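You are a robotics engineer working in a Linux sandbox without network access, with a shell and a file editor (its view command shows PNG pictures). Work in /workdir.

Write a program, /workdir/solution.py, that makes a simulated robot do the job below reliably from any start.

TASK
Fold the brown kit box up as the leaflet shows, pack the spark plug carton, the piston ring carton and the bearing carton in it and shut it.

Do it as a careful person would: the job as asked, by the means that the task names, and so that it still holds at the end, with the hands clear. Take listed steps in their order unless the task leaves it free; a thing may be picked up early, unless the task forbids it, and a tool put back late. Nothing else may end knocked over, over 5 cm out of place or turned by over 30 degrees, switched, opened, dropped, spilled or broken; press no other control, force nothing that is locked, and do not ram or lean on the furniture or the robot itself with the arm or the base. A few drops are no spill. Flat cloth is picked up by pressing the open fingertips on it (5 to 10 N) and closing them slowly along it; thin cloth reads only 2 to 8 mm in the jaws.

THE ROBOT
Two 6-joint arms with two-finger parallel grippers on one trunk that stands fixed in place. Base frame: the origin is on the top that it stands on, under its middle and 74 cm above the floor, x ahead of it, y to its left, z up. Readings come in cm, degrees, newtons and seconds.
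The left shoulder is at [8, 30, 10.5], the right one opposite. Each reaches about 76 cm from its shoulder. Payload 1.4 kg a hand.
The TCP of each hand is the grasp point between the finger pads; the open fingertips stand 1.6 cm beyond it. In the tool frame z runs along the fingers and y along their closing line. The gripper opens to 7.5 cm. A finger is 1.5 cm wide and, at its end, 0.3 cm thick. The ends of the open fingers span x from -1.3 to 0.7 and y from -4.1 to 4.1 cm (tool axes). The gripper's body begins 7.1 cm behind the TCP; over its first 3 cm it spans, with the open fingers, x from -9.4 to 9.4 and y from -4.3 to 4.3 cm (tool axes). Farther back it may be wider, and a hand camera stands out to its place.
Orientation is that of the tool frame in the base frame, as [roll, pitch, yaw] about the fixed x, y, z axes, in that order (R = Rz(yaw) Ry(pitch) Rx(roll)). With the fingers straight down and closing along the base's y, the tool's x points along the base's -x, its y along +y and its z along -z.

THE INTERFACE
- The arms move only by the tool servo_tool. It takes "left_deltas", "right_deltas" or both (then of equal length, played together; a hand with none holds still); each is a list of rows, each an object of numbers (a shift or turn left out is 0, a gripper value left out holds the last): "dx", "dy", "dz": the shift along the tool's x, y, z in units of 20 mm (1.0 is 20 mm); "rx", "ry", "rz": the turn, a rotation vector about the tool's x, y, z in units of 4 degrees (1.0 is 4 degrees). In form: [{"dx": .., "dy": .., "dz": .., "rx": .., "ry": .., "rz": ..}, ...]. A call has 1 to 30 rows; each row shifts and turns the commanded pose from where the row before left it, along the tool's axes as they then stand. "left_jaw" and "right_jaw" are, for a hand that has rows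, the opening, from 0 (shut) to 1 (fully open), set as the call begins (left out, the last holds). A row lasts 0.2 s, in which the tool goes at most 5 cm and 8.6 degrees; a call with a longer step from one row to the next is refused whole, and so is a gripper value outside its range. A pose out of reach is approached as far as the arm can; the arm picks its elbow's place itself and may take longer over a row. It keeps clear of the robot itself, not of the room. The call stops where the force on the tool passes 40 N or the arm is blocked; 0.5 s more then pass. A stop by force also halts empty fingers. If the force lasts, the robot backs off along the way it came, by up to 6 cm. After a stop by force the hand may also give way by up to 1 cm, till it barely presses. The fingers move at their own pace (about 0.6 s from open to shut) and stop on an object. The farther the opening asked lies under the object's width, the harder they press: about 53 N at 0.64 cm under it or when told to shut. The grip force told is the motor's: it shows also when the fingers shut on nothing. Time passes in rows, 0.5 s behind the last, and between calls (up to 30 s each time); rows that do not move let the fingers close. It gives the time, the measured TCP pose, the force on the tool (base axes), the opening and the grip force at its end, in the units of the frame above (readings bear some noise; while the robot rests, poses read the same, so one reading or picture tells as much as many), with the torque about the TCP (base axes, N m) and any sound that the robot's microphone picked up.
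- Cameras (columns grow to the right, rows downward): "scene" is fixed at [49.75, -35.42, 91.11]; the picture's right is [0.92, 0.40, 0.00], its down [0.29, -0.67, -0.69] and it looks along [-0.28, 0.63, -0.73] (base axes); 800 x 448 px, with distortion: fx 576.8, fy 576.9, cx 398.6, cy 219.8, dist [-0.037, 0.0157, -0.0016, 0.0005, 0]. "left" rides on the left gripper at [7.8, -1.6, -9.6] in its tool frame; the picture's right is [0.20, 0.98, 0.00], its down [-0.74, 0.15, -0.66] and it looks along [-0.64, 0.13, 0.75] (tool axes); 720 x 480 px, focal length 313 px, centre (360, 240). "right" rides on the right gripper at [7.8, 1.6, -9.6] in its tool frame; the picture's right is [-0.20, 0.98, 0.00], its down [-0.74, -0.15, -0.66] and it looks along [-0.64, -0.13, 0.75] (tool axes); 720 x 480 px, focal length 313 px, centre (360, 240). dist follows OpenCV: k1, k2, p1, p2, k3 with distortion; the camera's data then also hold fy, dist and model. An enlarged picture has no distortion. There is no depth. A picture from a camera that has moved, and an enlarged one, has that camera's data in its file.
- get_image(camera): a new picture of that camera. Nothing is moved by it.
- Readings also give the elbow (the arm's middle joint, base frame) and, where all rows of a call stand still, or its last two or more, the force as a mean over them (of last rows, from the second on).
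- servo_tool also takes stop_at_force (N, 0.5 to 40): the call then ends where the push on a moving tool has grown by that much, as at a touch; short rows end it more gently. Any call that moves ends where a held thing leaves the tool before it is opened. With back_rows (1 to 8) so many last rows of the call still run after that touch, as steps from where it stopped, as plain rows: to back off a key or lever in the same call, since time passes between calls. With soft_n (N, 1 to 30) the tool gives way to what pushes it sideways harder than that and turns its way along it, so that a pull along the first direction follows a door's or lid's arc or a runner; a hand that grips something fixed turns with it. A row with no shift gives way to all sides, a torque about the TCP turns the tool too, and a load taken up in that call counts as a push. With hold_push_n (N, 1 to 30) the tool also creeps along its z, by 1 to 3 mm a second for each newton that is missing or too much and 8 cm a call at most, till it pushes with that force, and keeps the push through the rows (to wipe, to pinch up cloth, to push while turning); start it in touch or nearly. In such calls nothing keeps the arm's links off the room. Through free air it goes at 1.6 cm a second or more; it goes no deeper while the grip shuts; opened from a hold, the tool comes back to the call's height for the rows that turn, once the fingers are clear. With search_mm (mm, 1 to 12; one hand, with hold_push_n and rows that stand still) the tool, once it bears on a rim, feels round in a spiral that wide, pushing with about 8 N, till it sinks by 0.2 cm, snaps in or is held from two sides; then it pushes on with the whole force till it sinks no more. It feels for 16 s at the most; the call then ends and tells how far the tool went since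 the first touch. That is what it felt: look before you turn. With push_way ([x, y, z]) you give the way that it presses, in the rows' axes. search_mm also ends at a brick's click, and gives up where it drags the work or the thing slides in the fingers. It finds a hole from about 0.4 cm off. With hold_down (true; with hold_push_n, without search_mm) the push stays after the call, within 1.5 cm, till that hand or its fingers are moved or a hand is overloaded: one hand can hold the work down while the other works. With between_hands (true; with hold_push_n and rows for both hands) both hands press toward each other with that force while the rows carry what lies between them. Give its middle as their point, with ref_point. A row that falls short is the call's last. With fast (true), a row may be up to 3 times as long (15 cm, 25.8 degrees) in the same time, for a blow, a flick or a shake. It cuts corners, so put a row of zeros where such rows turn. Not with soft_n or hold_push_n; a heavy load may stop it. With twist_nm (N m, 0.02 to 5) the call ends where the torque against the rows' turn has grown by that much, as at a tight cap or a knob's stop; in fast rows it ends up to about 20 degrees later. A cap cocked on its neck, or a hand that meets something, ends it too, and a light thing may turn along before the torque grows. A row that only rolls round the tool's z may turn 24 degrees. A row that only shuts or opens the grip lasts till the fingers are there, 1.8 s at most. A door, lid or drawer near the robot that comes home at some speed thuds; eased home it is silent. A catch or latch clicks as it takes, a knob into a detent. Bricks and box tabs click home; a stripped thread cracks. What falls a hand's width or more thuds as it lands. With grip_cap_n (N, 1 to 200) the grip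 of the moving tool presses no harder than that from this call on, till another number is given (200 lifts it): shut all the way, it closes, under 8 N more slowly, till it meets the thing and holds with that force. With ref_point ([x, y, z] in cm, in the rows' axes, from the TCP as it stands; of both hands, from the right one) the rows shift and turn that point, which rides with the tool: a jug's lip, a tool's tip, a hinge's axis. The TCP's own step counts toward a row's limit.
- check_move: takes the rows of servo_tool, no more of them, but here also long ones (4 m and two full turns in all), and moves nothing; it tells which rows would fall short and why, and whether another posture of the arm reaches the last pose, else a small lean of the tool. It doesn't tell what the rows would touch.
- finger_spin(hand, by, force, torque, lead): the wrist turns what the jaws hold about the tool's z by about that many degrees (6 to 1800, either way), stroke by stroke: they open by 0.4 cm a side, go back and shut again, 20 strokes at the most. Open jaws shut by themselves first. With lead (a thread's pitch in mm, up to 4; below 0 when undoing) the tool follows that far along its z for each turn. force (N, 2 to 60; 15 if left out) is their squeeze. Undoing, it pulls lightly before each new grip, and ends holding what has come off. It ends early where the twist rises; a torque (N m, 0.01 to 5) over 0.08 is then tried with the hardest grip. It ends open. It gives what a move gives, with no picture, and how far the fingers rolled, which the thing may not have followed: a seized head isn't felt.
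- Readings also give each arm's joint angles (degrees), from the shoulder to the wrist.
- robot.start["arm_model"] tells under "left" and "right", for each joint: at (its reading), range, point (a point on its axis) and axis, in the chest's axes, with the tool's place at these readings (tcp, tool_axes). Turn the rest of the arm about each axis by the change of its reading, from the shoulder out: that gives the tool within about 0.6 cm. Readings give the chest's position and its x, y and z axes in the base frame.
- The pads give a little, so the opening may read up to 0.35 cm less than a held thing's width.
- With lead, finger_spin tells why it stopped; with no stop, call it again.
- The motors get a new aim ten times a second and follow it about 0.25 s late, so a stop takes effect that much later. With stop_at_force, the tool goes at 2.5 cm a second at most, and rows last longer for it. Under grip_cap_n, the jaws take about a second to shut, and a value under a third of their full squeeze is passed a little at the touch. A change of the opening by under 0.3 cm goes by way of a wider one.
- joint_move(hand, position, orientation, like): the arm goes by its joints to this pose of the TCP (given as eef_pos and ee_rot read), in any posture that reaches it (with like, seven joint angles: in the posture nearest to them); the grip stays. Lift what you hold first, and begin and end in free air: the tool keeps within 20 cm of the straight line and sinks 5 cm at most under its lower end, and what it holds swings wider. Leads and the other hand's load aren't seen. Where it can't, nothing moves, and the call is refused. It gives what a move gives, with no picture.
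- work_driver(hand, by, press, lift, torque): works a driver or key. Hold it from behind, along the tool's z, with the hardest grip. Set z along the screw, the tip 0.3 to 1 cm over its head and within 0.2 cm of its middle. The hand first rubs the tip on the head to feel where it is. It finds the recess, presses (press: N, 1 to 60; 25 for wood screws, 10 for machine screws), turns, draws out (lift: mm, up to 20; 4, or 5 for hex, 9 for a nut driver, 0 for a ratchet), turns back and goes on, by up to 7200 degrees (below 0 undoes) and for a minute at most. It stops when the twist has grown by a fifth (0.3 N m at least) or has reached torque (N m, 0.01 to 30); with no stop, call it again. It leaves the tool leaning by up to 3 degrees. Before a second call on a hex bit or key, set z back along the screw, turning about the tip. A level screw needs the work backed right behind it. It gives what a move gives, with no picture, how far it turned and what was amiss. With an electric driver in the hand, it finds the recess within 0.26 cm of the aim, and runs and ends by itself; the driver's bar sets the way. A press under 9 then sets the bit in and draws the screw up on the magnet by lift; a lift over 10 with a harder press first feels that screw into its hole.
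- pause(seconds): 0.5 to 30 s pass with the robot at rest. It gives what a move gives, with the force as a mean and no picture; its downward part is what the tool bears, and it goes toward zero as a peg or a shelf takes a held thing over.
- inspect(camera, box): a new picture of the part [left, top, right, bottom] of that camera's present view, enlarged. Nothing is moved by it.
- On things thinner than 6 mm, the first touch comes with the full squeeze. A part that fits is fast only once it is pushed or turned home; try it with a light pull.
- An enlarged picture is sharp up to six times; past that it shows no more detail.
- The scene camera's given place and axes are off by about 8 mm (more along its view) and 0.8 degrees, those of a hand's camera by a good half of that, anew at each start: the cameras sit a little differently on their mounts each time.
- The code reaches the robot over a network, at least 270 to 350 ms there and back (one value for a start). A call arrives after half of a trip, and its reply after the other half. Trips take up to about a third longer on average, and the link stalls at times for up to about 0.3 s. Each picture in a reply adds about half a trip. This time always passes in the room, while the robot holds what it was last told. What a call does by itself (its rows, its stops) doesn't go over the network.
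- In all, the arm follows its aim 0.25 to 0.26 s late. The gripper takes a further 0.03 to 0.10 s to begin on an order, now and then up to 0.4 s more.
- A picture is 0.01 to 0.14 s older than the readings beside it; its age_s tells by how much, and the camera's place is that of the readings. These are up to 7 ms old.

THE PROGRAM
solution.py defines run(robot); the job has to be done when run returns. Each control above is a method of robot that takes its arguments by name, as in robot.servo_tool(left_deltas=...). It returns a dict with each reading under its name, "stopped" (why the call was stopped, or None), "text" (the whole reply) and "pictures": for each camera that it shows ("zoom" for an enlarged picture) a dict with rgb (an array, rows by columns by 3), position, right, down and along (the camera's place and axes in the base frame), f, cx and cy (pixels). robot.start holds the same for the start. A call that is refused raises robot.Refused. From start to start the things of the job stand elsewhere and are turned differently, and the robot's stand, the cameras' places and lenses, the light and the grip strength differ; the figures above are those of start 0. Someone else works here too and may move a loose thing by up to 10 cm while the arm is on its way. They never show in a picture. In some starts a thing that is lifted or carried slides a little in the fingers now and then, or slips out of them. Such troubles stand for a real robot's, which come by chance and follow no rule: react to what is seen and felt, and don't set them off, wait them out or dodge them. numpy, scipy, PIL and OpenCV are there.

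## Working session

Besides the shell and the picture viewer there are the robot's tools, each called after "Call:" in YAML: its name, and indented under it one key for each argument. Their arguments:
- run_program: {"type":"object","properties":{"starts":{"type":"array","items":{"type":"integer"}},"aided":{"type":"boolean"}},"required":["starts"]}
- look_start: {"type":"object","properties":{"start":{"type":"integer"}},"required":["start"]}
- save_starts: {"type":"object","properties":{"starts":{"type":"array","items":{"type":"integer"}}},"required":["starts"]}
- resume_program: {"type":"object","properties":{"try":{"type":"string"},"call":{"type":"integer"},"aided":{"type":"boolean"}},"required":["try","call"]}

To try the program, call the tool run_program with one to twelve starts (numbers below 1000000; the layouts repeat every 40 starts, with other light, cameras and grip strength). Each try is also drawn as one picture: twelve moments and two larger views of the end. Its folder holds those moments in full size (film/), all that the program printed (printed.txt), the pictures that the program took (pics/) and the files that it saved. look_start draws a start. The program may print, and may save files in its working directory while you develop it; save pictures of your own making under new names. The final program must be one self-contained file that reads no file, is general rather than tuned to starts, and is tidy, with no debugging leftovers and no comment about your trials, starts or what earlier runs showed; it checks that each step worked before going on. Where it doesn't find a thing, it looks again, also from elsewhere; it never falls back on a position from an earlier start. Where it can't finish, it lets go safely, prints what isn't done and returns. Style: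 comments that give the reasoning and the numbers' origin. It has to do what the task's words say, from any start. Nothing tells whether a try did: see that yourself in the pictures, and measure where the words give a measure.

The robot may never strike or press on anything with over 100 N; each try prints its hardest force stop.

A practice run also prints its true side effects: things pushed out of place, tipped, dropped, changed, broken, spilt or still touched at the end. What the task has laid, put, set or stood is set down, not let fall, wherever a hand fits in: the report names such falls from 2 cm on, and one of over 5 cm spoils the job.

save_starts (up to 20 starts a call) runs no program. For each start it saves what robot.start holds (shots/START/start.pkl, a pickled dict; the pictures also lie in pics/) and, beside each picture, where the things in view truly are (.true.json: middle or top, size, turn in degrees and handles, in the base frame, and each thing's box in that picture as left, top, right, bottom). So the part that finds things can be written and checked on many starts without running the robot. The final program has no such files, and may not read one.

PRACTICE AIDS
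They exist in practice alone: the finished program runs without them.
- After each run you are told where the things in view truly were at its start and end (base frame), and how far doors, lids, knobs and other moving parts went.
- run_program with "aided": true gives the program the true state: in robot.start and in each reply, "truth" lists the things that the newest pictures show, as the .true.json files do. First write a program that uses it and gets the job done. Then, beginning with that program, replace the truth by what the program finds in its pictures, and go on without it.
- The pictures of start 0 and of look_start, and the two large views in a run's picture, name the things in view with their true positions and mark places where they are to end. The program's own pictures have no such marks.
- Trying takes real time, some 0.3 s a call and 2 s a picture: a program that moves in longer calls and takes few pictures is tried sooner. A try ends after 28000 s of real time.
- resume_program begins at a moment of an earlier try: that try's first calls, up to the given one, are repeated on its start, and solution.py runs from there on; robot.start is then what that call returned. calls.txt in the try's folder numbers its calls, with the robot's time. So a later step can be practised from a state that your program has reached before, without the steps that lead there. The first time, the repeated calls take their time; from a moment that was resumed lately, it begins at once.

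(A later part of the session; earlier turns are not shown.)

Call:
run_program:
  starts: [0,2,7,14,24,35,9,19]
  aided: true

```text
start 0: the program ran to its end; ended at 1973 s after 712 calls; force stops 0; side effects: none; picture: runs/055_start0/film.png
truly, at the start (base frame, cm): brown kit box middle [22.0, 22.9, 0.2], turned 112.0 degrees; spark plug carton middle [17.4, 61.5, 1.5], turned 41.0 degrees; brown kit box inside top [21.9, 22.8, 0.3], turned 112.0 degrees; piston ring carton middle [22.5, 55.7, 1.3], turned 41.0 degrees; bearing carton middle [28.1, 49.3, 1.4], turned 41.0 degrees; brown kit box inner wall middle [36.4, 28.7, 0.2], turned to -0.0 degrees (shut 90.0, open 0.0); brown kit box wall top middle [33.7, 27.6, 0.2], turned to -0.0 degrees (shut 90.0, open 0.0); brown kit box front wall middle [30.9, 26.4, 0.2], turned to -0.0 degrees (shut 90.0, open 0.0); brown kit box left front ear middle [35.2, 15.5, 0.2], turned to -0.0 degrees (shut 90.0, open 0.0); brown kit box right front ear middle [26.4, 37.4, 0.2], turned to -0.0 degrees (shut 90.0, open 0.0); brown kit box left side middle [26.4, 11.9, 0.2], turned to -0.0 degrees (shut 90.0, open 0.0); brown kit box right side middle [17.6, 33.8, 0.2], turned to -0.0 degrees (shut 90.0, open 0.0); brown kit box back wall middle [13.1, 19.3, 0.2], turned to -0.0 degrees (shut 90.0, open 0.0); brown kit box left back ear middle [17.6, 8.4, 0.2], turned to 0.0 degrees (shut 90.0, open 0.0); spares tray middle [22.8, 55.4, 0.5], turned 41.0 degrees; brown kit box right back ear middle [8.8, 30.3, 0.2], turned to 0.0 degrees (shut 90.0, open 0.0)
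truly, at the end (base frame, cm): brown kit box middle [28.0, 6.8, 0.2], turned -174.0 degrees; brown kit box wall top middle [27.4, 13.4, 5.4], turned to 92.3 degrees (shut 90.0, open 0.0); brown kit box front wall middle [27.3, 13.7, 2.8], turned to 89.5 degrees (shut 90.0, open 0.0); brown kit box inner wall middle [27.4, 13.0, 2.8], turned to 86.9 degrees (shut 90.0, open 0.0); brown kit box lid flap middle [27.4, 12.6, 2.6], turned to 84.6 degrees (shut 90.0, open 0.0); spares tray middle [22.8, 55.4, 0.5], turned 41.0 degrees; brown kit box left side middle [37.1, 7.8, 2.8], turned to 91.4 degrees (shut 90.0, open 0.0); brown kit box left lid wing middle [36.6, 7.2, 3.1], turned to 92.9 degrees (shut 90.0, open 0.0); brown kit box lid middle [28.1, 6.1, 5.1], turned to 95.1 degrees (shut 90.0, open 0.0); brown kit box right side middle [19.0, 5.9, 2.8], turned to 91.3 degrees (shut 90.0, open 0.0); brown kit box right lid wing middle [19.5, 5.5, 3.1], turned to 91.3 degrees (shut 90.0, open 0.0); brown kit box left back ear middle [34.8, 0.9, 2.7], turned to 90.2 degrees (shut 90.0, open 0.0); brown kit box back wall middle [28.7, -0.1, 2.8], turned to 87.8 degrees (shut 90.0, open 0.0); brown kit box right back ear middle [22.6, -0.3, 2.7], turned to 90.3 degrees (shut 90.0, open 0.0)
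truly, parts that move: brown kit box inner wall turns from 90 (shut) to 0 (open) degrees: -0 at the start, -0 to 110.9 on the way, 86.9 at the end; brown kit box wall top turns from 90 (shut) to 0 (open) degrees: -0 at the start, -0 to 104.6 on the way, 92.3 at the end; brown kit box front wall turns from 90 (shut) to 0 (open) degrees: -0 at the start, -0.2 to 90.6 on the way, 89.5 at the end; brown kit box left front ear turns from 90 (shut) to 0 (open) degrees: -0 at the start, -43 to 162.1 on the way, 89.6 at the end; brown kit box right front ear turns from 90 (shut) to 0 (open) degrees: -0 at the start, -48.4 to 157.6 on the way, 89.6 at the end; brown kit box left side turns from 90 (shut) to 0 (open) degrees: -0 at the start, -0 to 152.1 on the way, 91.4 at the end; brown kit box right side turns from 90 (shut) to 0 (open) degrees: -0 at the start, -0 to 153.5 on the way, 91.3 at the end; brown kit box back wall turns from 90 (shut) to 0 (open) degrees: -0 at the start, -0.9 to 90.6 on the way, 87.8 at the end

start 2: the program did not end by itself; ended at 0 s after 0 calls; force stops 0; side effects: none; picture: runs/055_start2/film.png
truly, at the start (base frame, cm): brown kit box middle [20.4, -7.3, 0.2], turned 59.0 degrees; spark plug carton middle [26.6, 15.8, 1.5], turned 155.0 degrees; brown kit box inside top [20.3, -7.3, 0.3], turned 59.0 degrees; piston ring carton middle [29.9, 22.9, 1.3], turned 155.0 degrees; bearing carton middle [33.5, 30.5, 1.4], turned 155.0 degrees; spares tray middle [30.1, 23.2, 0.5], turned 155.0 degrees; brown kit box inner wall middle [33.7, -15.3, 0.2], turned to -0.0 degrees (shut 90.0, open 0.0); brown kit box wall top middle [31.2, -13.8, 0.2], turned to -0.0 degrees (shut 90.0, open 0.0); brown kit box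 left front ear middle [22.5, -22.4, 0.2], turned to -0.0 degrees (shut 90.0, open 0.0); brown kit box front wall middle [28.6, -12.3, 0.2], turned to -0.0 degrees (shut 90.0, open 0.0); brown kit box left side middle [14.3, -17.5, 0.2], turned to -0.0 degrees (shut 90.0, open 0.0); brown kit box right front ear middle [34.6, -2.1, 0.2], turned to -0.0 degrees (shut 90.0, open 0.0); brown kit box right side middle [26.5, 2.8, 0.2], turned to -0.0 degrees (shut 90.0, open 0.0); brown kit box right lid wing middle [9.6, 11.5, 0.2], turned to 0.0 degrees (shut 90.0, open 0.0); brown kit box left back ear middle [6.2, -12.6, 0.2], turned to 0.0 degrees (shut 90.0, open 0.0); brown kit box back wall middle [12.2, -2.4, 0.2], turned to -0.0 degrees (shut 90.0, open 0.0)
truly, at the end (base frame, cm): brown kit box middle [20.4, -7.3, 0.2], turned 59.0 degrees; spark plug carton middle [26.6, 15.8, 1.5], turned 155.0 degrees; brown kit box inside top [20.3, -7.3, 0.3], turned 59.0 degrees; piston ring carton middle [29.9, 22.9, 1.3], turned 155.0 degrees; bearing carton middle [33.5, 30.5, 1.4], turned 155.0 degrees; spares tray middle [30.1, 23.2, 0.5], turned 155.0 degrees; brown kit box inner wall middle [33.7, -15.3, 0.2], turned to -0.0 degrees (shut 90.0, open 0.0); brown kit box wall top middle [31.2, -13.8, 0.2], turned to -0.0 degrees (shut 90.0, open 0.0); brown kit box left front ear middle [22.5, -22.4, 0.2], turned to -0.0 degrees (shut 90.0, open 0.0); brown kit box front wall middle [28.6, -12.3, 0.2], turned to -0.0 degrees (shut 90.0, open 0.0); brown kit box left side middle [14.3, -17.5, 0.2], turned to -0.0 degrees (shut 90.0, open 0.0); brown kit box right front ear middle [34.6, -2.1, 0.2], turned to -0.0 degrees (shut 90.0, open 0.0); brown kit box right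 side middle [26.5, 2.8, 0.2], turned to -0.0 degrees (shut 90.0, open 0.0); brown kit box right lid wing middle [9.6, 11.5, 0.2], turned to 0.0 degrees (shut 90.0, open 0.0); brown kit box left back ear middle [6.2, -12.6, 0.2], turned to 0.0 degrees (shut 90.0, open 0.0); brown kit box back wall middle [12.2, -2.4, 0.2], turned to -0.0 degrees (shut 90.0, open 0.0)
truly, parts that move: brown kit box inner wall turns from 90 (shut) to 0 (open) degrees: -0 at the start, -0 to -0 on the way, -0 at the end; brown kit box wall top turns from 90 (shut) to 0 (open) degrees: -0 at the start, -0 to -0 on the way, -0 at the end; brown kit box left front ear turns from 90 (shut) to 0 (open) degrees: -0 at the start, -0 to -0 on the way, -0 at the end; brown kit box front wall turns from 90 (shut) to 0 (open) degrees: -0 at the start, -0 to -0 on the way, -0 at the end; brown kit box left side turns from 90 (shut) to 0 (open) degrees: -0 at the start, -0 to -0 on the way, -0 at the end; brown kit box right front ear turns from 90 (shut) to 0 (open) degrees: -0 at the start, -0 to -0 on the way, -0 at the end; brown kit box right side turns from 90 (shut) to 0 (open) degrees: -0 at the start, -0 to -0 on the way, -0 at the end; brown kit box right lid wing turns from 90 (shut) to 0 (open) degrees: 0 at the start, 0 to 0 on the way, 0 at the end

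start 7: the program ran to its end; ended at 1998 s after 785 calls; force stops 0; side effects: none; picture: runs/055_start7/film.png
truly, at the start (base frame, cm): brown kit box middle [15.9, 6.9, 0.2], turned -94.0 degrees; brown kit box inside top [16.1, 6.9, 0.3], turned -94.0 degrees; piston ring carton middle [23.6, -26.5, 1.3], turned 7.0 degrees; bearing carton middle [24.6, -34.8, 1.4], turned 7.0 degrees; brown kit box left lid wing middle [35.6, 16.2, 0.2], turned to 0.0 degrees (shut 90.0, open 0.0); spares tray middle [23.6, -26.9, 0.5], turned 7.0 degrees; red work t-shirt middle [56.8, 39.7, 4.4], its own corners (two of the hem, then the upper outer ends) [[66.2, 40.5, 0.4], [55.8, 37.8, 0.2], [64.9, 52.6, 1.2], [63.7, 33.8, 0.1]], the middle of its top edge [45.8, 42.9, 0.4], 12% lying open; brown kit box left back ear middle [26.3, 18.0, 0.2], turned to 0.0 degrees (shut 90.0, open 0.0); blue work shorts middle [56.6, -40.1, 3.4], its own corners (two of the hem, then the upper outer ends) [[61.2, -41.1, 0.1], [60.3, -28.2, 0.1], [49.9, -28.3, 0.5], [47.3, -43.1, 0.2]], the middle of its top edge [54.6, -32.5, 0.1], 18% lying open; brown kit box lid middle [34.5, 5.5, 0.2], turned to -0.0 degrees (shut 90.0, open 0.0); brown kit box lid flap middle [43.1, 4.9, 0.2], turned to 0.0 degrees (shut 90.0, open 0.0); brown kit box left side middle [16.8, 18.7, 0.2], turned to -0.0 degrees (shut 90.0, open 0.0); brown kit box right lid wing middle [34.0, -5.1, 0.2], turned to 0.0 degrees (shut 90.0, open 0.0); brown kit box back wall middle [25.5, 6.2, 0.2], turned to -0.0 degrees (shut 90.0, open 0.0); brown kit box right back ear middle [24.5, -5.6, 0.2], turned to 0.0 degrees (shut 90.0, open 0.0); box folding leaflet middle [58.4, 2.5, 13.3], turned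 -97.0 degrees
truly, at the end (base frame, cm): brown kit box inside top [32.8, -0.4, 0.3], turned -12.0 degrees; spares tray middle [23.7, -26.9, 0.5], turned 10.0 degrees; red work t-shirt middle [56.8, 39.7, 4.4], its own corners (two of the hem, then the upper outer ends) [[66.2, 40.5, 0.4], [55.8, 37.8, 0.2], [64.9, 52.6, 1.2], [63.7, 33.8, 0.1]], the middle of its top edge [45.8, 42.9, 0.4], 12% lying open; blue work shorts middle [56.6, -40.1, 3.4], its own corners (two of the hem, then the upper outer ends) [[61.2, -41.1, 0.1], [60.3, -28.2, 0.1], [49.9, -28.3, 0.5], [47.3, -43.1, 0.2]], the middle of its top edge [54.6, -32.5, 0.1], 18% lying open; brown kit box wall top middle [31.4, -7.0, 5.5], turned to 86.8 degrees (shut 90.0, open 0.0); brown kit box front wall middle [31.4, -7.3, 2.8], turned to 89.5 degrees (shut 90.0, open 0.0); brown kit box inner wall middle [31.5, -6.6, 2.9], turned to 92.4 degrees (shut 90.0, open 0.0); brown kit box back wall middle [34.3, 6.3, 2.8], turned to 87.8 degrees (shut 90.0, open 0.0); brown kit box right side middle [41.8, -2.4, 2.8], turned to 89.7 degrees (shut 90.0, open 0.0); brown kit box lid middle [33.0, 0.2, 5.2], turned to 94.8 degrees (shut 90.0, open 0.0); brown kit box left lid wing middle [24.5, 1.7, 3.2], turned to 91.5 degrees (shut 90.0, open 0.0); brown kit box left side middle [23.9, 1.4, 2.8], turned to 91.4 degrees (shut 90.0, open 0.0); box folding leaflet middle [58.4, 2.5, 13.3], turned -97.0 degrees
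truly, parts that move: brown kit box left lid wing turns from 90 (shut) to 0 (open) degrees: 0 at the start, 0 to 156 on the way, 91.5 at the end; brown kit box left back ear turns from 90 (shut) to 0 (open) degrees: 0 at the start, -46.3 to 159.8 on the way, 89.5 at the end; brown kit box lid turns from 90 (shut) to 0 (open) degrees: -0 at the start, -3.4 to 94.9 on the way, 94.8 at the end; brown kit box lid flap turns from 90 (shut) to 0 (open) degrees: 0 at the start, 0 to 112.5 on the way, 84.9 at the end; brown kit box left side turns from 90 (shut) to 0 (open) degrees: -0 at the start, -0 to 152.9 on the way, 91.4 at the end; brown kit box right lid wing turns from 90 (shut) to 0 (open) degrees: 0 at the start, 0 to 158.7 on the way, 92.6 at the end; brown kit box back wall turns from 90 (shut) to 0 (open) degrees: -0 at the start, -1.3 to 90.5 on the way, 87.8 at the end; brown kit box right back ear turns from 90 (shut) to 0 (open) degrees: 0 at the start, -45.6 to 163.3 on the way, 89.5 at the end

start 14: the program did not end by itself; ended at 0 s after 0 calls; force stops 0; side effects: none; picture: runs/055_start14/film.png
truly, at the start (base frame, cm): brown kit box middle [18.1, 47.0, 0.2], turned -12.0 degrees; brown kit box inside top [18.1, 47.1, 0.3], turned -12.0 degrees; piston ring carton middle [21.3, 6.6, 1.3], turned -3.0 degrees; bearing carton middle [20.8, -1.8, 1.4], turned -3.0 degrees; brown kit box right front ear middle [27.6, 35.2, 0.2], turned to -0.0 degrees (shut 90.0, open 0.0); brown kit box right side middle [29.6, 44.5, 0.2], turned to -0.0 degrees (shut 90.0, open 0.0); box folding leaflet middle [58.6, 44.4, 13.3], turned -89.0 degrees; brown kit box wall top middle [15.4, 34.7, 0.2], turned to -0.0 degrees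 (shut 90.0, open 0.0); brown kit box front wall middle [16.1, 37.6, 0.2], turned to -0.0 degrees (shut 90.0, open 0.0); brown kit box inner wall middle [14.8, 31.8, 0.2], turned to 0.0 degrees (shut 90.0, open 0.0); brown kit box right back ear middle [31.6, 53.8, 0.2], turned to 0.0 degrees (shut 90.0, open 0.0); spares tray middle [21.2, 6.2, 0.5], turned -3.0 degrees; blue work shorts middle [56.6, -0.1, 3.4], its own corners (two of the hem, then the upper outer ends) [[61.2, -1.1, 0.1], [60.3, 11.8, 0.1], [49.9, 11.7, 0.5], [47.3, -3.1, 0.2]], the middle of its top edge [54.6, 7.5, 0.1], 18% lying open; brown kit box back wall middle [20.0, 56.3, 0.2], turned to -0.0 degrees (shut 90.0, open 0.0); brown kit box right lid wing middle [32.4, 63.3, 0.2], turned to 0.0 degrees (shut 90.0, open 0.0); brown kit box left front ear middle [4.5, 40.1, 0.2], turned to -0.0 degrees (shut 90.0, open 0.0)
truly, at the end (base frame, cm): brown kit box middle [18.1, 47.0, 0.2], turned -12.0 degrees; brown kit box inside top [18.1, 47.1, 0.3], turned -12.0 degrees; piston ring carton middle [21.3, 6.6, 1.3], turned -3.0 degrees; bearing carton middle [20.8, -1.8, 1.4], turned -3.0 degrees; brown kit box right front ear middle [27.6, 35.2, 0.2], turned to -0.0 degrees (shut 90.0, open 0.0); brown kit box right side middle [29.6, 44.5, 0.2], turned to -0.0 degrees (shut 90.0, open 0.0); box folding leaflet middle [58.6, 44.4, 13.3], turned -89.0 degrees; brown kit box wall top middle [15.4, 34.7, 0.2], turned to -0.0 degrees (shut 90.0, open 0.0); brown kit box front wall middle [16.1, 37.6, 0.2], turned to -0.0 degrees (shut 90.0, open 0.0); brown kit box inner wall middle [14.8, 31.8, 0.2], turned to 0.0 degrees (shut 90.0, open 0.0); brown kit box right back ear middle [31.6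, 53.8, 0.2], turned to 0.0 degrees (shut 90.0, open 0.0); spares tray middle [21.2, 6.2, 0.5], turned -3.0 degrees; blue work shorts middle [56.6, -0.1, 3.4], its own corners (two of the hem, then the upper outer ends) [[61.2, -1.1, 0.1], [60.3, 11.8, 0.1], [49.9, 11.7, 0.5], [47.3, -3.1, 0.2]], the middle of its top edge [54.6, 7.5, 0.1], 18% lying open; brown kit box back wall middle [20.0, 56.3, 0.2], turned to -0.0 degrees (shut 90.0, open 0.0); brown kit box right lid wing middle [32.4, 63.3, 0.2], turned to 0.0 degrees (shut 90.0, open 0.0); brown kit box left front ear middle [4.5, 40.1, 0.2], turned to -0.0 degrees (shut 90.0, open 0.0)
truly, parts that move: brown kit box right front ear turns from 90 (shut) to 0 (open) degrees: -0 at the start, -0 to -0 on the way, -0 at the end; brown kit box right side turns from 90 (shut) to 0 (open) degrees: -0 at the start, -0 to -0 on the way, -0 at the end; brown kit box wall top turns from 90 (shut) to 0 (open) degrees: -0 at the start, -0 to -0 on the way, -0 at the end; brown kit box front wall turns from 90 (shut) to 0 (open) degrees: -0 at the start, -0 to -0 on the way, -0 at the end; brown kit box inner wall turns from 90 (shut) to 0 (open) degrees: 0 at the start, 0 to 0 on the way, 0 at the end; brown kit box right back ear turns from 90 (shut) to 0 (open) degrees: 0 at the start, 0 to 0 on the way, 0 at the end; brown kit box back wall turns from 90 (shut) to 0 (open) degrees: -0 at the start, -0 to -0 on the way, -0 at the end; brown kit box right lid wing turns from 90 (shut) to 0 (open) degrees: 0 at the start, 0 to 0 on the way, 0 at the end

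start 24: the program ran to its end; ended at 2689 s after 972 calls; force stops 0; side effects: kit tray was pushed out of place; picture: runs/055_start24/film.png
truly, at the start (base frame, cm): brown kit box middle [16.4, 4.1, 0.2], turned -114.0 degrees; spark plug carton middle [19.5, -23.1, 1.5], turned 80.0 degrees; brown kit box inside top [16.5, 4.1, 0.3], turned -114.0 degrees; piston ring carton middle [27.2, -24.5, 1.3], turned 80.0 degrees; bearing carton middle [35.5, -25.9, 1.4], turned 80.0 degrees; spares tray middle [27.6, -24.5, 0.5], turned 80.0 degrees; blue work shorts middle [56.6, -30.1, 3.4], its own corners (two of the hem, then the upper outer ends) [[61.2, -31.1, 0.1], [60.3, -18.2, 0.1], [49.9, -18.3, 0.5], [47.3, -33.1, 0.2]], the middle of its top edge [54.6, -22.5, 0.1], 18% lying open; brown kit box right lid wing middle [29.4, -13.3, 0.2], turned to 0.0 degrees (shut 90.0, open 0.0); brown kit box left back ear middle [29.8, 11.1, 0.2], turned to 0.0 degrees (shut 90.0, open 0.0); box folding leaflet middle [58.2, 11.7, 13.3], turned -97.0 degrees; brown kit box left lid wing middle [38.0, 6.3, 0.2], turned to 0.0 degrees (shut 90.0, open 0.0); brown kit box lid flap middle [41.3, -6.8, 0.2], turned to 0.0 degrees (shut 90.0, open 0.0); brown kit box left side middle [21.1, 14.9, 0.2], turned to -0.0 degrees (shut 90.0, open 0.0); red work t-shirt middle [56.8, 49.7, 4.4], its own corners (two of the hem, then the upper outer ends) [[66.2, 50.5, 0.4], [55.8, 47.8, 0.2], [64.9, 62.6, 1.2], [63.7, 43.8, 0.1]], the middle of its top edge [45.8, 52.9, 0.4], 12% lying open; brown kit box lid middle [33.4, -3.4, 0.2], turned to -0.0 degrees (shut 90.0, open 0.0); brown kit box right back ear middle [20.3, -10.5, 0.2], turned to 0.0 degrees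 (shut 90.0, open 0.0)
truly, at the end (base frame, cm): brown kit box middle [34.0, -16.1, 0.2], turned -8.0 degrees; spark plug carton middle [33.6, -11.3, 1.4], turned 171.0 degrees; piston ring carton middle [30.2, -16.6, 1.2], turned 172.0 degrees; bearing carton middle [37.7, -17.8, 1.3], turned -99.0 degrees; brown kit box wall top middle [33.1, -22.6, 5.4], turned to 93.2 degrees (shut 90.0, open 0.0); spares tray middle [30.3, -31.5, 0.5], turned 86.0 degrees; brown kit box front wall middle [33.0, -22.9, 2.8], turned to 89.5 degrees (shut 90.0, open 0.0); brown kit box inner wall middle [33.1, -22.2, 2.8], turned to 86.0 degrees (shut 90.0, open 0.0); brown kit box lid flap middle [34.9, -10.3, 16.8], turned to 81.5 degrees (shut 90.0, open 0.0); brown kit box right side middle [43.1, -17.4, 2.8], turned to 89.5 degrees (shut 90.0, open 0.0); brown kit box left side middle [25.0, -14.7, 2.8], turned to 91.2 degrees (shut 90.0, open 0.0); blue work shorts middle [56.6, -30.1, 3.4], its own corners (two of the hem, then the upper outer ends) [[61.2, -31.1, 0.1], [60.3, -18.2, 0.1], [49.9, -18.3, 0.5], [47.3, -33.1, 0.2]], the middle of its top edge [54.6, -22.5, 0.1], 18% lying open; brown kit box lid middle [35.4, -7.0, 10.5], turned to 50.1 degrees (shut 90.0, open 0.0); brown kit box left lid wing middle [26.5, -7.7, 10.5], turned to 90.9 degrees (shut 90.0, open 0.0); brown kit box right lid wing middle [45.9, -8.8, 10.8], turned to 5.8 degrees (shut 90.0, open 0.0); brown kit box right back ear middle [41.1, -10.8, 2.8], turned to 95.8 degrees (shut 90.0, open 0.0)
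truly, parts that move: brown kit box right lid wing turns from 90 (shut) to 0 (open) degrees: 0 at the start, 0 to 158.1 on the way, 5.8 at the end; brown kit box left back ear turns from 90 (shut) to 0 (open) degrees: 0 at the start, -46.5 to 161.5 on the way, 89.3 at the end; brown kit box left lid wing turns from 90 (shut) to 0 (open) degrees: 0 at the start, 0 to 155.6 on the way, 90.9 at the end; brown kit box lid flap turns from 90 (shut) to 0 (open) degrees: 0 at the start, 0 to 140.2 on the way, 81.5 at the end; brown kit box left side turns from 90 (shut) to 0 (open) degrees: -0 at the start, -0 to 153 on the way, 91.2 at the end; brown kit box lid turns from 90 (shut) to 0 (open) degrees: -0 at the start, -0.5 to 89.4 on the way, 50.1 at the end; brown kit box right back ear turns from 90 (shut) to 0 (open) degrees: 0 at the start, -45.8 to 165.9 on the way, 95.8 at the end; brown kit box left front ear turns from 90 (shut) to 0 (open) degrees: -0 at the start, -46.2 to 159.6 on the way, 89.6 at the end

start 35: the program did not end by itself; ended at 0 s after 0 calls; force stops 0; side effects: none; picture: runs/055_start35/film.png
truly, at the start (base frame, cm): brown kit box middle [16.2, 47.4, 0.2], turned 176.0 degrees; spark plug carton middle [24.4, 12.8, 1.5], turned 20.0 degrees; brown kit box inside top [16.1, 47.2, 0.3], turned 176.0 degrees; piston ring carton middle [27.2, 5.5, 1.3], turned 20.0 degrees; bearing carton middle [30.1, -2.4, 1.4], turned 20.0 degrees; brown kit box left lid wing middle [25.4, 27.7, 0.2], turned to 0.0 degrees (shut 90.0, open 0.0); brown kit box left back ear middle [27.2, 37.0, 0.2], turned to 0.0 degrees (shut 90.0, open 0.0); brown kit box left side middle [27.9, 46.4, 0.2], turned to -0.0 degrees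 (shut 90.0, open 0.0); box folding leaflet middle [59.0, 46.6, 13.3], turned -96.0 degrees; brown kit box lid middle [14.7, 28.8, 0.2], turned to 0.0 degrees (shut 90.0, open 0.0); brown kit box back wall middle [15.4, 37.8, 0.2], turned to -0.0 degrees (shut 90.0, open 0.0); brown kit box lid flap middle [14.1, 20.2, 0.2], turned to 0.0 degrees (shut 90.0, open 0.0); spares tray middle [27.3, 5.1, 0.5], turned 20.0 degrees; brown kit box left front ear middle [28.7, 55.9, 0.2], turned to -0.0 degrees (shut 90.0, open 0.0); blue work shorts middle [56.6, -0.1, 3.4], its own corners (two of the hem, then the upper outer ends) [[61.2, -1.1, 0.1], [60.3, 11.8, 0.1], [49.9, 11.7, 0.5], [47.3, -3.1, 0.2]], the middle of its top edge [54.6, 7.5, 0.1], 18% lying open; brown kit box right lid wing middle [4.1, 29.3, 0.2], turned to 0.0 degrees (shut 90.0, open 0.0)
truly, at the end (base frame, cm): brown kit box middle [16.2, 47.4, 0.2], turned 176.0 degrees; spark plug carton middle [24.4, 12.8, 1.5], turned 20.0 degrees; brown kit box inside top [16.1, 47.2, 0.3], turned 176.0 degrees; piston ring carton middle [27.2, 5.5, 1.3], turned 20.0 degrees; bearing carton middle [30.1, -2.4, 1.4], turned 20.0 degrees; brown kit box left lid wing middle [25.4, 27.7, 0.2], turned to 0.0 degrees (shut 90.0, open 0.0); brown kit box left back ear middle [27.2, 37.0, 0.2], turned to 0.0 degrees (shut 90.0, open 0.0); brown kit box left side middle [27.9, 46.4, 0.2], turned to -0.0 degrees (shut 90.0, open 0.0); box folding leaflet middle [59.0, 46.6, 13.3], turned -96.0 degrees; brown kit box lid middle [14.7, 28.8, 0.2], turned to 0.0 degrees (shut 90.0, open 0.0); brown kit box back wall middle [15.4, 37.8, 0.2], turned to -0.0 degrees (shut 90.0, open 0.0); brown kit box lid flap middle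 [14.1, 20.2, 0.2], turned to 0.0 degrees (shut 90.0, open 0.0); spares tray middle [27.3, 5.1, 0.5], turned 20.0 degrees; brown kit box left front ear middle [28.7, 55.9, 0.2], turned to -0.0 degrees (shut 90.0, open 0.0); blue work shorts middle [56.6, -0.1, 3.4], its own corners (two of the hem, then the upper outer ends) [[61.2, -1.1, 0.1], [60.3, 11.8, 0.1], [49.9, 11.7, 0.5], [47.3, -3.1, 0.2]], the middle of its top edge [54.6, 7.5, 0.1], 18% lying open; brown kit box right lid wing middle [4.1, 29.3, 0.2], turned to 0.0 degrees (shut 90.0, open 0.0)
truly, parts that move: brown kit box left lid wing turns from 90 (shut) to 0 (open) degrees: 0 at the start, 0 to 0 on the way, 0 at the end; brown kit box left back ear turns from 90 (shut) to 0 (open) degrees: 0 at the start, 0 to 0 on the way, 0 at the end; brown kit box left side turns from 90 (shut) to 0 (open) degrees: -0 at the start, -0 to -0 on the way, -0 at the end; brown kit box lid turns from 90 (shut) to 0 (open) degrees: 0 at the start, 0 to 0 on the way, 0 at the end; brown kit box back wall turns from 90 (shut) to 0 (open) degrees: -0 at the start, -0 to -0 on the way, -0 at the end; brown kit box lid flap turns from 90 (shut) to 0 (open) degrees: 0 at the start, 0 to 0 on the way, 0 at the end; brown kit box left front ear turns from 90 (shut) to 0 (open) degrees: -0 at the start, -0 to -0 on the way, -0 at the end; brown kit box right lid wing turns from 90 (shut) to 0 (open) degrees: 0 at the start, 0 to 0 on the way, 0 at the end

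start 9: the program ran to its end; ended at 2183 s after 801 calls; force stops 1, the hardest at 40 N; side effects: kit tray was pushed out of place; picture: runs/055_start9/film.png
truly, at the start (base frame, cm): brown kit box middle [20.2, -5.4, 0.2], turned 58.0 degrees; spark plug carton middle [35.2, 19.0, 1.5], turned -90.0 degrees; brown kit box inside top [20.0, -5.3, 0.3], turned 58.0 degrees; piston ring carton middle [27.4, 19.0, 1.3], turned -90.0 degrees; bearing carton middle [19.0, 19.1, 1.4], turned -90.0 degrees; spares tray middle [27.0, 19.0, 0.5], turned -90.0 degrees; brown kit box inner wall middle [33.4, -13.5, 0.2], turned to -0.0 degrees (shut 90.0, open 0.0); brown kit box wall top middle [30.9, -12.0, 0.2], turned to -0.0 degrees (shut 90.0, open 0.0); brown kit box left front ear middle [22.1, -20.4, 0.2], turned to -0.0 degrees (shut 90.0, open 0.0); brown kit box front wall middle [28.3, -10.4, 0.2], turned to -0.0 degrees (shut 90.0, open 0.0); brown kit box right side middle [26.4, 4.7, 0.2], turned to -0.0 degrees (shut 90.0, open 0.0); brown kit box right back ear middle [18.3, 9.6, 0.2], turned to 0.0 degrees (shut 90.0, open 0.0); brown kit box left side middle [14.0, -15.4, 0.2], turned to -0.0 degrees (shut 90.0, open 0.0); brown kit box right front ear middle [34.5, -0.3, 0.2], turned to -0.0 degrees (shut 90.0, open 0.0); brown kit box right lid wing middle [9.7, 13.7, 0.2], turned to 0.0 degrees (shut 90.0, open 0.0); brown kit box left back ear middle [5.9, -10.4, 0.2], turned to 0.0 degrees (shut 90.0, open 0.0)
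truly, at the end (base frame, cm): brown kit box middle [28.7, 10.4, 0.2], turned -169.0 degrees; spark plug carton middle [29.5, 6.7, 1.4], turned 12.0 degrees; brown kit box inside top [28.7, 10.3, 0.3], turned -169.0 degrees; piston ring carton middle [32.0, 12.1, 1.2], turned -79.0 degrees; bearing carton middle [25.0, 10.9, 1.3], turned 102.0 degrees; spares tray middle [29.5, 30.3, 0.5], turned -89.0 degrees; brown kit box wall top middle [27.4, 16.9, 5.5], turned to 89.4 degrees (shut 90.0, open 0.0); brown kit box lid flap middle [33.7, -14.2, 5.9], turned to 54.5 degrees (shut 90.0, open 0.0); brown kit box front wall middle [27.3, 17.2, 2.8], turned to 89.5 degrees (shut 90.0, open 0.0); brown kit box inner wall middle [27.5, 16.5, 2.9], turned to 89.8 degrees (shut 90.0, open 0.0); brown kit box left side middle [37.7, 12.3, 2.8], turned to 89.2 degrees (shut 90.0, open 0.0); brown kit box right lid wing middle [23.8, -9.0, 4.0], turned to 91.5 degrees (shut 90.0, open 0.0); brown kit box lid middle [32.3, -7.5, 2.0], turned to 16.6 degrees (shut 90.0, open 0.0); brown kit box left lid wing middle [40.7, -5.6, 4.0], turned to 92.4 degrees (shut 90.0, open 0.0); brown kit box left back ear middle [36.1, 5.4, 2.8], turned to 93.1 degrees (shut 90.0, open 0.0); brown kit box right side middle [19.8, 8.7, 2.8], turned to 91.3 degrees (shut 90.0, open 0.0)
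truly, parts that move: brown kit box inner wall turns from 90 (shut) to 0 (open) degrees: -0 at the start, -0.3 to 110.1 on the way, 89.8 at the end; brown kit box wall top turns from 90 (shut) to 0 (open) degrees: -0 at the start, -0 to 97.5 on the way, 89.4 at the end; brown kit box left front ear turns from 90 (shut) to 0 (open) degrees: -0 at the start, -44.7 to 162.9 on the way, 89.6 at the end; brown kit box front wall turns from 90 (shut) to 0 (open) degrees: -0 at the start, -0.8 to 90.6 on the way, 89.5 at the end; brown kit box right side turns from 90 (shut) to 0 (open) degrees: -0 at the start, -0 to 151.4 on the way, 91.3 at the end; brown kit box right back ear turns from 90 (shut) to 0 (open) degrees: 0 at the start, -40.3 to 159.1 on the way, 91 at the end; brown kit box left side turns from 90 (shut) to 0 (open) degrees: -0 at the start, -0 to 152.6 on the way, 89.2 at the end; brown kit box right front ear turns from 90 (shut) to 0 (open) degrees: -0 at the start, -39.9 to 159.6 on the way, 89.6 at the end

start 19: the program ran to its end; ended at 2352 s after 838 calls; force stops 4, the hardest at 40 N; side effects: none; picture: runs/055_start19/film.png
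truly, at the start (base frame, cm): brown kit box middle [25.7, -0.6, 0.2], turned -164.0 degrees; spark plug carton middle [25.4, 29.3, 1.5], turned -170.0 degrees; piston ring carton middle [24.1, 37.0, 1.3], turned -170.0 degrees; bearing carton middle [22.6, 45.3, 1.4], turned -170.0 degrees; brown kit box lid flap middle [33.3, -26.8, 0.2], turned to 0.0 degrees (shut 90.0, open 0.0); brown kit box left lid wing middle [41.2, -15.8, 0.2], turned to 0.0 degrees (shut 90.0, open 0.0); brown kit box lid middle [30.9, -18.5, 0.2], turned to 0.0 degrees (shut 90.0, open 0.0); spares tray middle [24.0, 37.4, 0.5], turned -170.0 degrees; brown kit box left front ear middle [34.3, 11.8, 0.2], turned to -0.0 degrees (shut 90.0, open 0.0); brown kit box right lid wing middle [20.7, -21.8, 0.2], turned to 0.0 degrees (shut 90.0, open 0.0); brown kit box back wall middle [28.4, -9.8, 0.2], turned to -0.0 degrees (shut 90.0, open 0.0); brown kit box left back ear middle [39.7, -6.5, 0.2], turned to 0.0 degrees (shut 90.0, open 0.0); brown kit box inner wall middle [21.3, 14.3, 0.2], turned to 0.0 degrees (shut 90.0, open 0.0); brown kit box wall top middle [22.2, 11.4, 0.2], turned to -0.0 degrees (shut 90.0, open 0.0); brown kit box front wall middle [23.0, 8.6, 0.2], turned to -0.0 degrees (shut 90.0, open 0.0); brown kit box left side middle [37.0, 2.7, 0.2], turned to 0.0 degrees (shut 90.0, open 0.0)
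truly, at the end (base frame, cm): brown kit box middle [28.4, 7.9, 0.2], turned -170.0 degrees; spark plug carton middle [28.8, 4.5, 1.4], turned 10.0 degrees; brown kit box inside top [28.4, 7.7, 0.3], turned -170.0 degrees; piston ring carton middle [31.3, 10.2, 1.2], turned -170.0 degrees; bearing carton middle [24.7, 8.6, 1.3], turned 99.0 degrees; brown kit box lid flap middle [32.5, -16.2, 7.2], turned to 60.0 degrees (shut 90.0, open 0.0); brown kit box wall top middle [27.2, 14.4, 5.5], turned to 90.4 degrees (shut 90.0, open 0.0); spares tray middle [24.0, 37.4, 0.5], turned -170.0 degrees; brown kit box front wall middle [27.2, 14.7, 2.8], turned to 89.5 degrees (shut 90.0, open 0.0); brown kit box inner wall middle [27.3, 14.0, 2.8], turned to 88.8 degrees (shut 90.0, open 0.0); brown kit box lid middle [31.5, -10.0, 2.6], turned to 21.0 degrees (shut 90.0, open 0.0); brown kit box left side middle [37.3, 9.4, 2.8], turned to 91.3 degrees (shut 90.0, open 0.0); brown kit box right lid wing middle [22.9, -11.1, 4.6], turned to 91.7 degrees (shut 90.0, open 0.0); brown kit box left lid wing middle [39.9, -8.1, 4.6], turned to 92.6 degrees (shut 90.0, open 0.0); brown kit box left back ear middle [35.5, 2.7, 2.7], turned to 94.8 degrees (shut 90.0, open 0.0); brown kit box right side middle [19.4, 6.3, 2.8], turned to 90.9 degrees (shut 90.0, open 0.0)
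truly, parts that move: brown kit box lid flap turns from 90 (shut) to 0 (open) degrees: 0 at the start, 0 to 112.3 on the way, 60 at the end; brown kit box left lid wing turns from 90 (shut) to 0 (open) degrees: 0 at the start, 0 to 158.2 on the way, 92.6 at the end; brown kit box lid turns from 90 (shut) to 0 (open) degrees: 0 at the start, -0.6 to 29.6 on the way, 21 at the end; brown kit box left front ear turns from 90 (shut) to 0 (open) degrees: -0 at the start, -47.7 to 163.4 on the way, 89.6 at the end; brown kit box right lid wing turns from 90 (shut) to 0 (open) degrees: 0 at the start, 0 to 156.1 on the way, 91.7 at the end; brown kit box back wall turns from 90 (shut) to 0 (open) degrees: -0 at the start, -1.4 to 3 on the way, 1 at the end; brown kit box left back ear turns from 90 (shut) to 0 (open) degrees: 0 at the start, -48.1 to 165.7 on the way, 94.8 at the end; brown kit box inner wall turns from 90 (shut) to 0 (open) degrees: 0 at the start, 0 to 110.2 on the way, 88.8 at the end
```

```bash
cd /workdir; ls runs/055_start2; cat runs/055_start2/printed.txt; dmesg 2>/dev/null | tail -3; cat /sys/fs/cgroup/memory.events 2>/dev/null; ./olq 55:0; ./olq 55:9:600; ./olq 55:19:640
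```

```text
film
film.png
pics
printed.txt
solution.py
[55:0] == 0 find the things and make call 0 clock 0; 12 search [20.4,22.6,110.6]; 25 [21.4,23,112.5] d[-0.6,0.1,0.5]; 27 yellow [15.7,61.7,-138.5] d[-1.7,0.2,0.5]; 29 blue [21,55.9,-228.5] d[-1.5,0.2,0.5]; 31 green [27,49.4,-138.5] d[-1.1,0.1,0.5]; 33 black [21.5,55.4,-138.5] d[-1.3,0,0.5]; 33 MB [22,0,116]; 41 [21.6,2.8,118]; 58 [21.4,3,118.4]; errors [-1.8,0.7,0.3,3.2,0.1,1.6,0.7,-0.3,-0.2,0.1,-0.6,0.1,0,0.1,0.8,0.1,-0.2,-0.2] [1.3,0.3,-0.8,-3.3,-0.6,-5.4,-0.7,0.3,-0.2,0,-0.8,-0,0.1,-0,0,0.2,0.1,0.1]; == 1 raise the sides call 58 clock 173; 58 > pu ls R -1 10 0 3.2; 71 [21.2,3.2,118.9] ls=20(19); 71 > co ls R -1 0 0 3.5; 86 [20.9,4,120.1] ls=63(63); 86 MB [24,2,132]; 96 [24.5,2,132]; 96 > co ls R -1 20 0 4.7; 108 [24.1,2.3,132.3] ls=90(89) lfe=-21(-20) lbe=-19(-20); 108 > pu iw L 1 0 0 3.7; 121 [23.7,1.9,132.2] iw=16(12); 121 > pu iw L 1 0 -1.8 3.1; 133 [23.1,1.4,131.6] iw=22(22); 133 > pu rs R 1 0 0 2.8; 146 [23.6,1,131.3] rs=22(20); 146 MB [24,2,108]; 156 [23.1,2,109.3]; 156 > co rs L 1 0 0 2.8; 170 [22.7,1.8,109.8] d[-0.5,1,1.4] rs=67(61); 170 MB [24,-8,116]; 180 [24.1,-8.8,116]; 180 MB [24,-16,116]; 190 [24.2,-16.6,116.6]; 190 > co rs R 1 -20 -3 2.0; 203 [24.8,-16.7,116.5] rs=88(90) rfe=-22(-24) rbe=-23(-24); == 2 fold the ears in call 203 clock 596; 203 MB [28,-16,156]; 213 [28.7,-15.5,156.2]; 213 > wipe_ear lbe R 1 20 3.9; 230 [28.6,-15.5,156.1] ls=76(76) lbe=95(96); 230 > set_wall rs R 1 0 0 4.9; 240 [28.9,-15.6,156.3] rs=81(81); 240 MB [28,-2,-172]; 251 [27.8,-1.6,187.6]; 251 > wipe_ear rbe R 1 20 3.5; 267 [27.8,-1.6,187.6] rs=78(79) rbe=94(95); 267 > wipe_ear lfe L -1 20 4.8; 283 [27.6,-1.7,187.2] ls=74(75) lfe=95(94); 283 MB [30,-2,-180]; 293 [30.5,-1.8,180.2]; 293 > wipe_ear rfe L -1 20 4.7; 309 [30.4,-1.6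,180.1] rs=84(82) rfe=90(91); == 3 roll the front wall over and lock it call 309 clock 862; 309 > lead_front  L 1 -10 2.9; 332 [30.1,-1.6,180] fw=44(45) wt=-2(1) iw=21(17); 332 MB [32,0,172]; 342 [32.3,0.8,172.4]; 342 > crease_top  L 1 -20 2 3.3; 360 [31.8,0.5,172] fw=21(21) wt=65(60) iw=11(17); 360 > set_wall ls R -1 35 0 3.3; 371 [31.2,0.9,171.9] d[-0.2,0.5,0.5] iw=11(17) ls=87(90); 371 > set_wall rs L -1 0 0 3.1; 382 [31.5,0.4,172] wt=66(60) iw=11(17) rs=90(90); 382 > roll_front  L 1 -10 3.7; !395 ['heard: click, click']; 406 [31.7,0.3,171.4] fw=90(90) wt=67(84) iw=105(95) lfe=97(90); == 4 fold the lid's wings and flap call 406 clock 1134; 406 > pu llw R -1 0 0 2.7; 418 [31,0.4,170.1] llw=20(22) lfe=97(90); 418 MB [32,8,148]; 428 [32.8,6.7,148.1] d[-0.4,-0.5,0.7] lfe=97(90); 428 > co llw R -1 20 0 3.3; 441 [33.5,8,148.2] llw=63(64); 441 MB [32,10,148]; 453 [32.6,9.6,147.3] lfe=97(90); 453 > co llw R -1 12 0 4.1; 465 [32.2,10,147.5] llw=96(94) lfe=97(90); 465 > pu rlw R 1 0 0.5 1.7; 481 [32.5,9.9,148.5] lfe=98(90) rlw=63(22) WRONG; 481 MB [34,10,-180]; 493 [35.3,8.9,179.2]; 493 > co rlw R 1 0 0 2.9; 508 [36.3,8.8,179.1] rlw=61(62); 508 MB [24,10,-164]; 519 [24.7,10.2,195.4]; 519 MB [24,10,-164]; 529 [23.7,9.9,196]; 529 > co rlw L -1 20 0.5 0.7; 541 [24.5,10,195.6] rlw=96(92); 541 > pu lf R -1 0 -3 2.7; 556 [24.4,10.1,195.3] lf=17(21); 556 > pu lf R -1 10 0 4.7; 570 [24.4,10,195.2] lf=29(33); 570 > co lf R -1 0 0 4.6; 585 [24.3,10.2,195.6] lf=63(65); == 5 pack the spark plug carton call 585 clock 1673; 587 yellow [15.3,61.8,-137] d[-0.5,0.2,0.6]; 589 [24.4,10.3,195.4]; 594 yellow [15.5,61.6,-137]; 614 yellow [25.3,7.1,-164.6]; == 6 pack the piston ring carton call 614 clock 1727; 616 blue [20.7,56.1,-318.5]; 618 [24.4,10.3,195.5]; 622 blue [20.8,55.9,-317]; 642 blue [27.3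,12.5,-74.5]; == 7 pack the bearing carton call 642 clock 1780; 644 green [26.4,49.9,-138.5]; 646 [24.4,10.3,195.4]; 651 green [26.4,49.7,-135.5] d[-0.4,-0,2.1]; 671 green [20.9,10.6,102.9] d[0.1,0,-2.5]; == 8 shut the lid call 671 clock 1832; 671 MB [28,8,-172]; 681 [27.6,7.4,187.5] wt=91(84); 681 > shut_lid  R -1 20 -1 0 2.6; 695 glance [27.6,7.5,187.4] wt=98(93) iw=94(87) bw=91(91) lid=60(60) lf=57(55); 709 [27.9,7.2,187.5] iw=94(87) bw=87(88) lid=94(95) lf=72(85); == 9 put the tray back call 709 clock 1966
[55:9:600] 617 yellow [26.4,6.2,15.4]; == 6 pack the piston ring carton call 617 clock 1635; 619 blue [29.7,30.6,1.5]; 621 [25.5,9.2,195.8]; 626 blue [29.5,30.2,1.5]; 644 blue [28.4,11.2,-74.7]; == 7 pack the bearing carton call 644 clock 1681; 646 green [21.2,30.4,-90]; 648 [25.2,9.5,195.9] lfe=95(90); 652 green [20.9,30.7,-87] d[-0.2,0.4,2.4]; 669 green [21.6,10,101.9] d[0.1,0.1,-3.8]; == 8 shut the lid call 669 clock 1730; 669 MB [28,8,-172]; 679 [29,7.8,188.8] d[0.4,-0.6,0.1] fw=84(90) wt=88(82); 679 > shut_lid  R -1 20 -1 0 2.6; 693 glance [28.6,8.2,189.4] iw=96(90) bw=-4(-0); !694 ['left hand OOR row 10 (row 10: the arm would meet the other arm; short by 0.4 cm and 0.0 degrees)']; !695 ['left hand OOR row 1 (row 1: the arm would meet the other arm; short by 1.3 cm and 1.0 degrees)']; !696 ['left hand OOR row 1 (row 1: the arm would meet the other arm; short by 1.2 cm and 1.0 degrees)']; 706 [28.8,8.4,190] iw=97(90) bw=0(-0) lid=26(25) lf=61(63); 706 > shut_lid  R -1 20 -1 0 2.6; 720 glance [28.5,8.4,190] iw=98(90) bw=-2(0); !721 ['left hand OOR row 8 (row 8: the arm would meet the other arm; short by 0.8 cm and 0.0 degrees)']; !722 ['left hand OOR row 1 (row 1: the arm would meet the other arm; short by 1.2 cm and 1.0 degrees)']; !723 ['left hand OOR row 1 (row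 1: the arm would meet the other arm; short by 1.1 cm and 1.0 degrees)']; 730 [28.6,8.4,190.1] iw=97(90) bw=0(0) lid=17(18) lf=57(60); 730 > shut_lid  R -1 20 -1 0 2.6; 744 glance [28.5,8.5,189.9] iw=96(90) bw=-1(0); !745 ['left hand OOR row 7 (row 7: the arm would meet the other arm; short by 1.1 cm and 0.0 degrees)']; 755 [28.7,8.5,190.1] bw=-0(0) lid=16(16) lf=57(58); 755 > shut_lid  R -1 20 -1 0 2.6; 769 glance [28.5,8.6,189.9] bw=-1(-0); !770 ['left hand OOR row 7 (row 7: the arm would meet the other arm; short by 0.4 cm and 0.0 degrees)']; 780 [28.6,8.6,190] bw=-0(-0) lid=14(15) lf=54(55); 780 > shut_lid  R -1 20 -1 0 2.6; !787 ['row 3 R: force 40 N']; 798 [28.3,10.5,191] bw=1(0) lid=15(17) lf=54(54); TROUBLE the lid does not stay shut
[55:19:640] 641 [24,10.7,-164.1]; 644 yellow [25.5,29.6,-170]; 660 yellow [25.1,7.2,15.9]; == 6 pack the piston ring carton call 660 clock 1816; 662 blue [24,37,-350]; 664 [24.1,10.8,-164.3]; 667 blue [24,37,-350]; 682 blue [26.9,13.2,-75.8]; == 7 pack the bearing carton call 682 clock 1858; 684 green [22.5,45.6,10]; 685 [24.2,10.8,-164.4]; 690 green [22.5,45.5,10]; 705 green [20.5,11,-75.9]; == 8 shut the lid call 705 clock 1898; 705 MB [28,8,-172]; 715 [28.4,7,-171.9] d[0.5,-0.6,0.2] fw=84(90); 715 > shut_lid  R -1 20 -1 0 2.6; 729 glance [28.2,7.6,-171] iw=94(89) bw=-0(2) lid=58(29) WRONG; !730 ['left hand OOR row 10 (row 10: the arm would meet the other arm; short by 0.7 cm and 0.0 degrees)']; 737 [28.4,7.1,-169.9] d[0.3,-0.8,0.1] iw=94(89) bw=12(2) lid=22(29) lf=68(65) rbe=93(86); 737 > shut_lid  R -1 20 -1 0 2.5; 751 glance [28.1,7.8,-170.6] iw=94(89) bw=6(1) lid=8(17) rbe=92(86); !752 ['left hand OOR row 8 (row 8: the arm would meet the other arm; short by 0.7 cm and 0.0 degrees)']; 763 [28.2,7.8,-170] iw=96(89) bw=0(1) lid=18(17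) lf=55(57); 763 > shut_lid  R -1 20 -1 0 2.6; 777 glance [28,7.9,-170.4] wt=95(90) iw=96(89) bw=-1(2) lid=22(17); !778 ['left hand OOR row 8 (row 8: the arm would meet the other arm; short by 1.9 cm and 0.0 degrees)']; 785 [28.2,7.8,-170.2] iw=96(89) bw=1(2) lid=19(17) lf=57(60); 785 > shut_lid  R -1 20 -1 0 2.6; 799 glance [28,7.9,-170.4] iw=96(89) bw=-1(1) lid=18(16); !800 ['left hand OOR row 7 (row 7: the arm would meet the other arm; short by 0.9 cm and 0.0 degrees)']; 810 [28.1,8,-170.2] iw=97(89) bw=0(1) lid=18(16) lf=54(60) lfe=84(90) lbe=89(95) rbe=80(86); 810 > shut_lid  R -1 20 -1 0 2.6; 824 glance [28,8,-170.5] wt=97(90) iw=97(89) bw=-0(1) lid=22(21) lfe=84(90) lbe=89(95) rbe=80(86); !825 ['left hand OOR row 8 (row 8: the arm would meet the other arm; short by 2.1 cm and 0.0 degrees)']; 835 [28.1,8,-170.4] iw=98(89) bw=1(1) lid=21(21) lf=55(60) lfe=84(90) lbe=88(95) rbe=78(86); TROUBLE the lid does not stay shut
```

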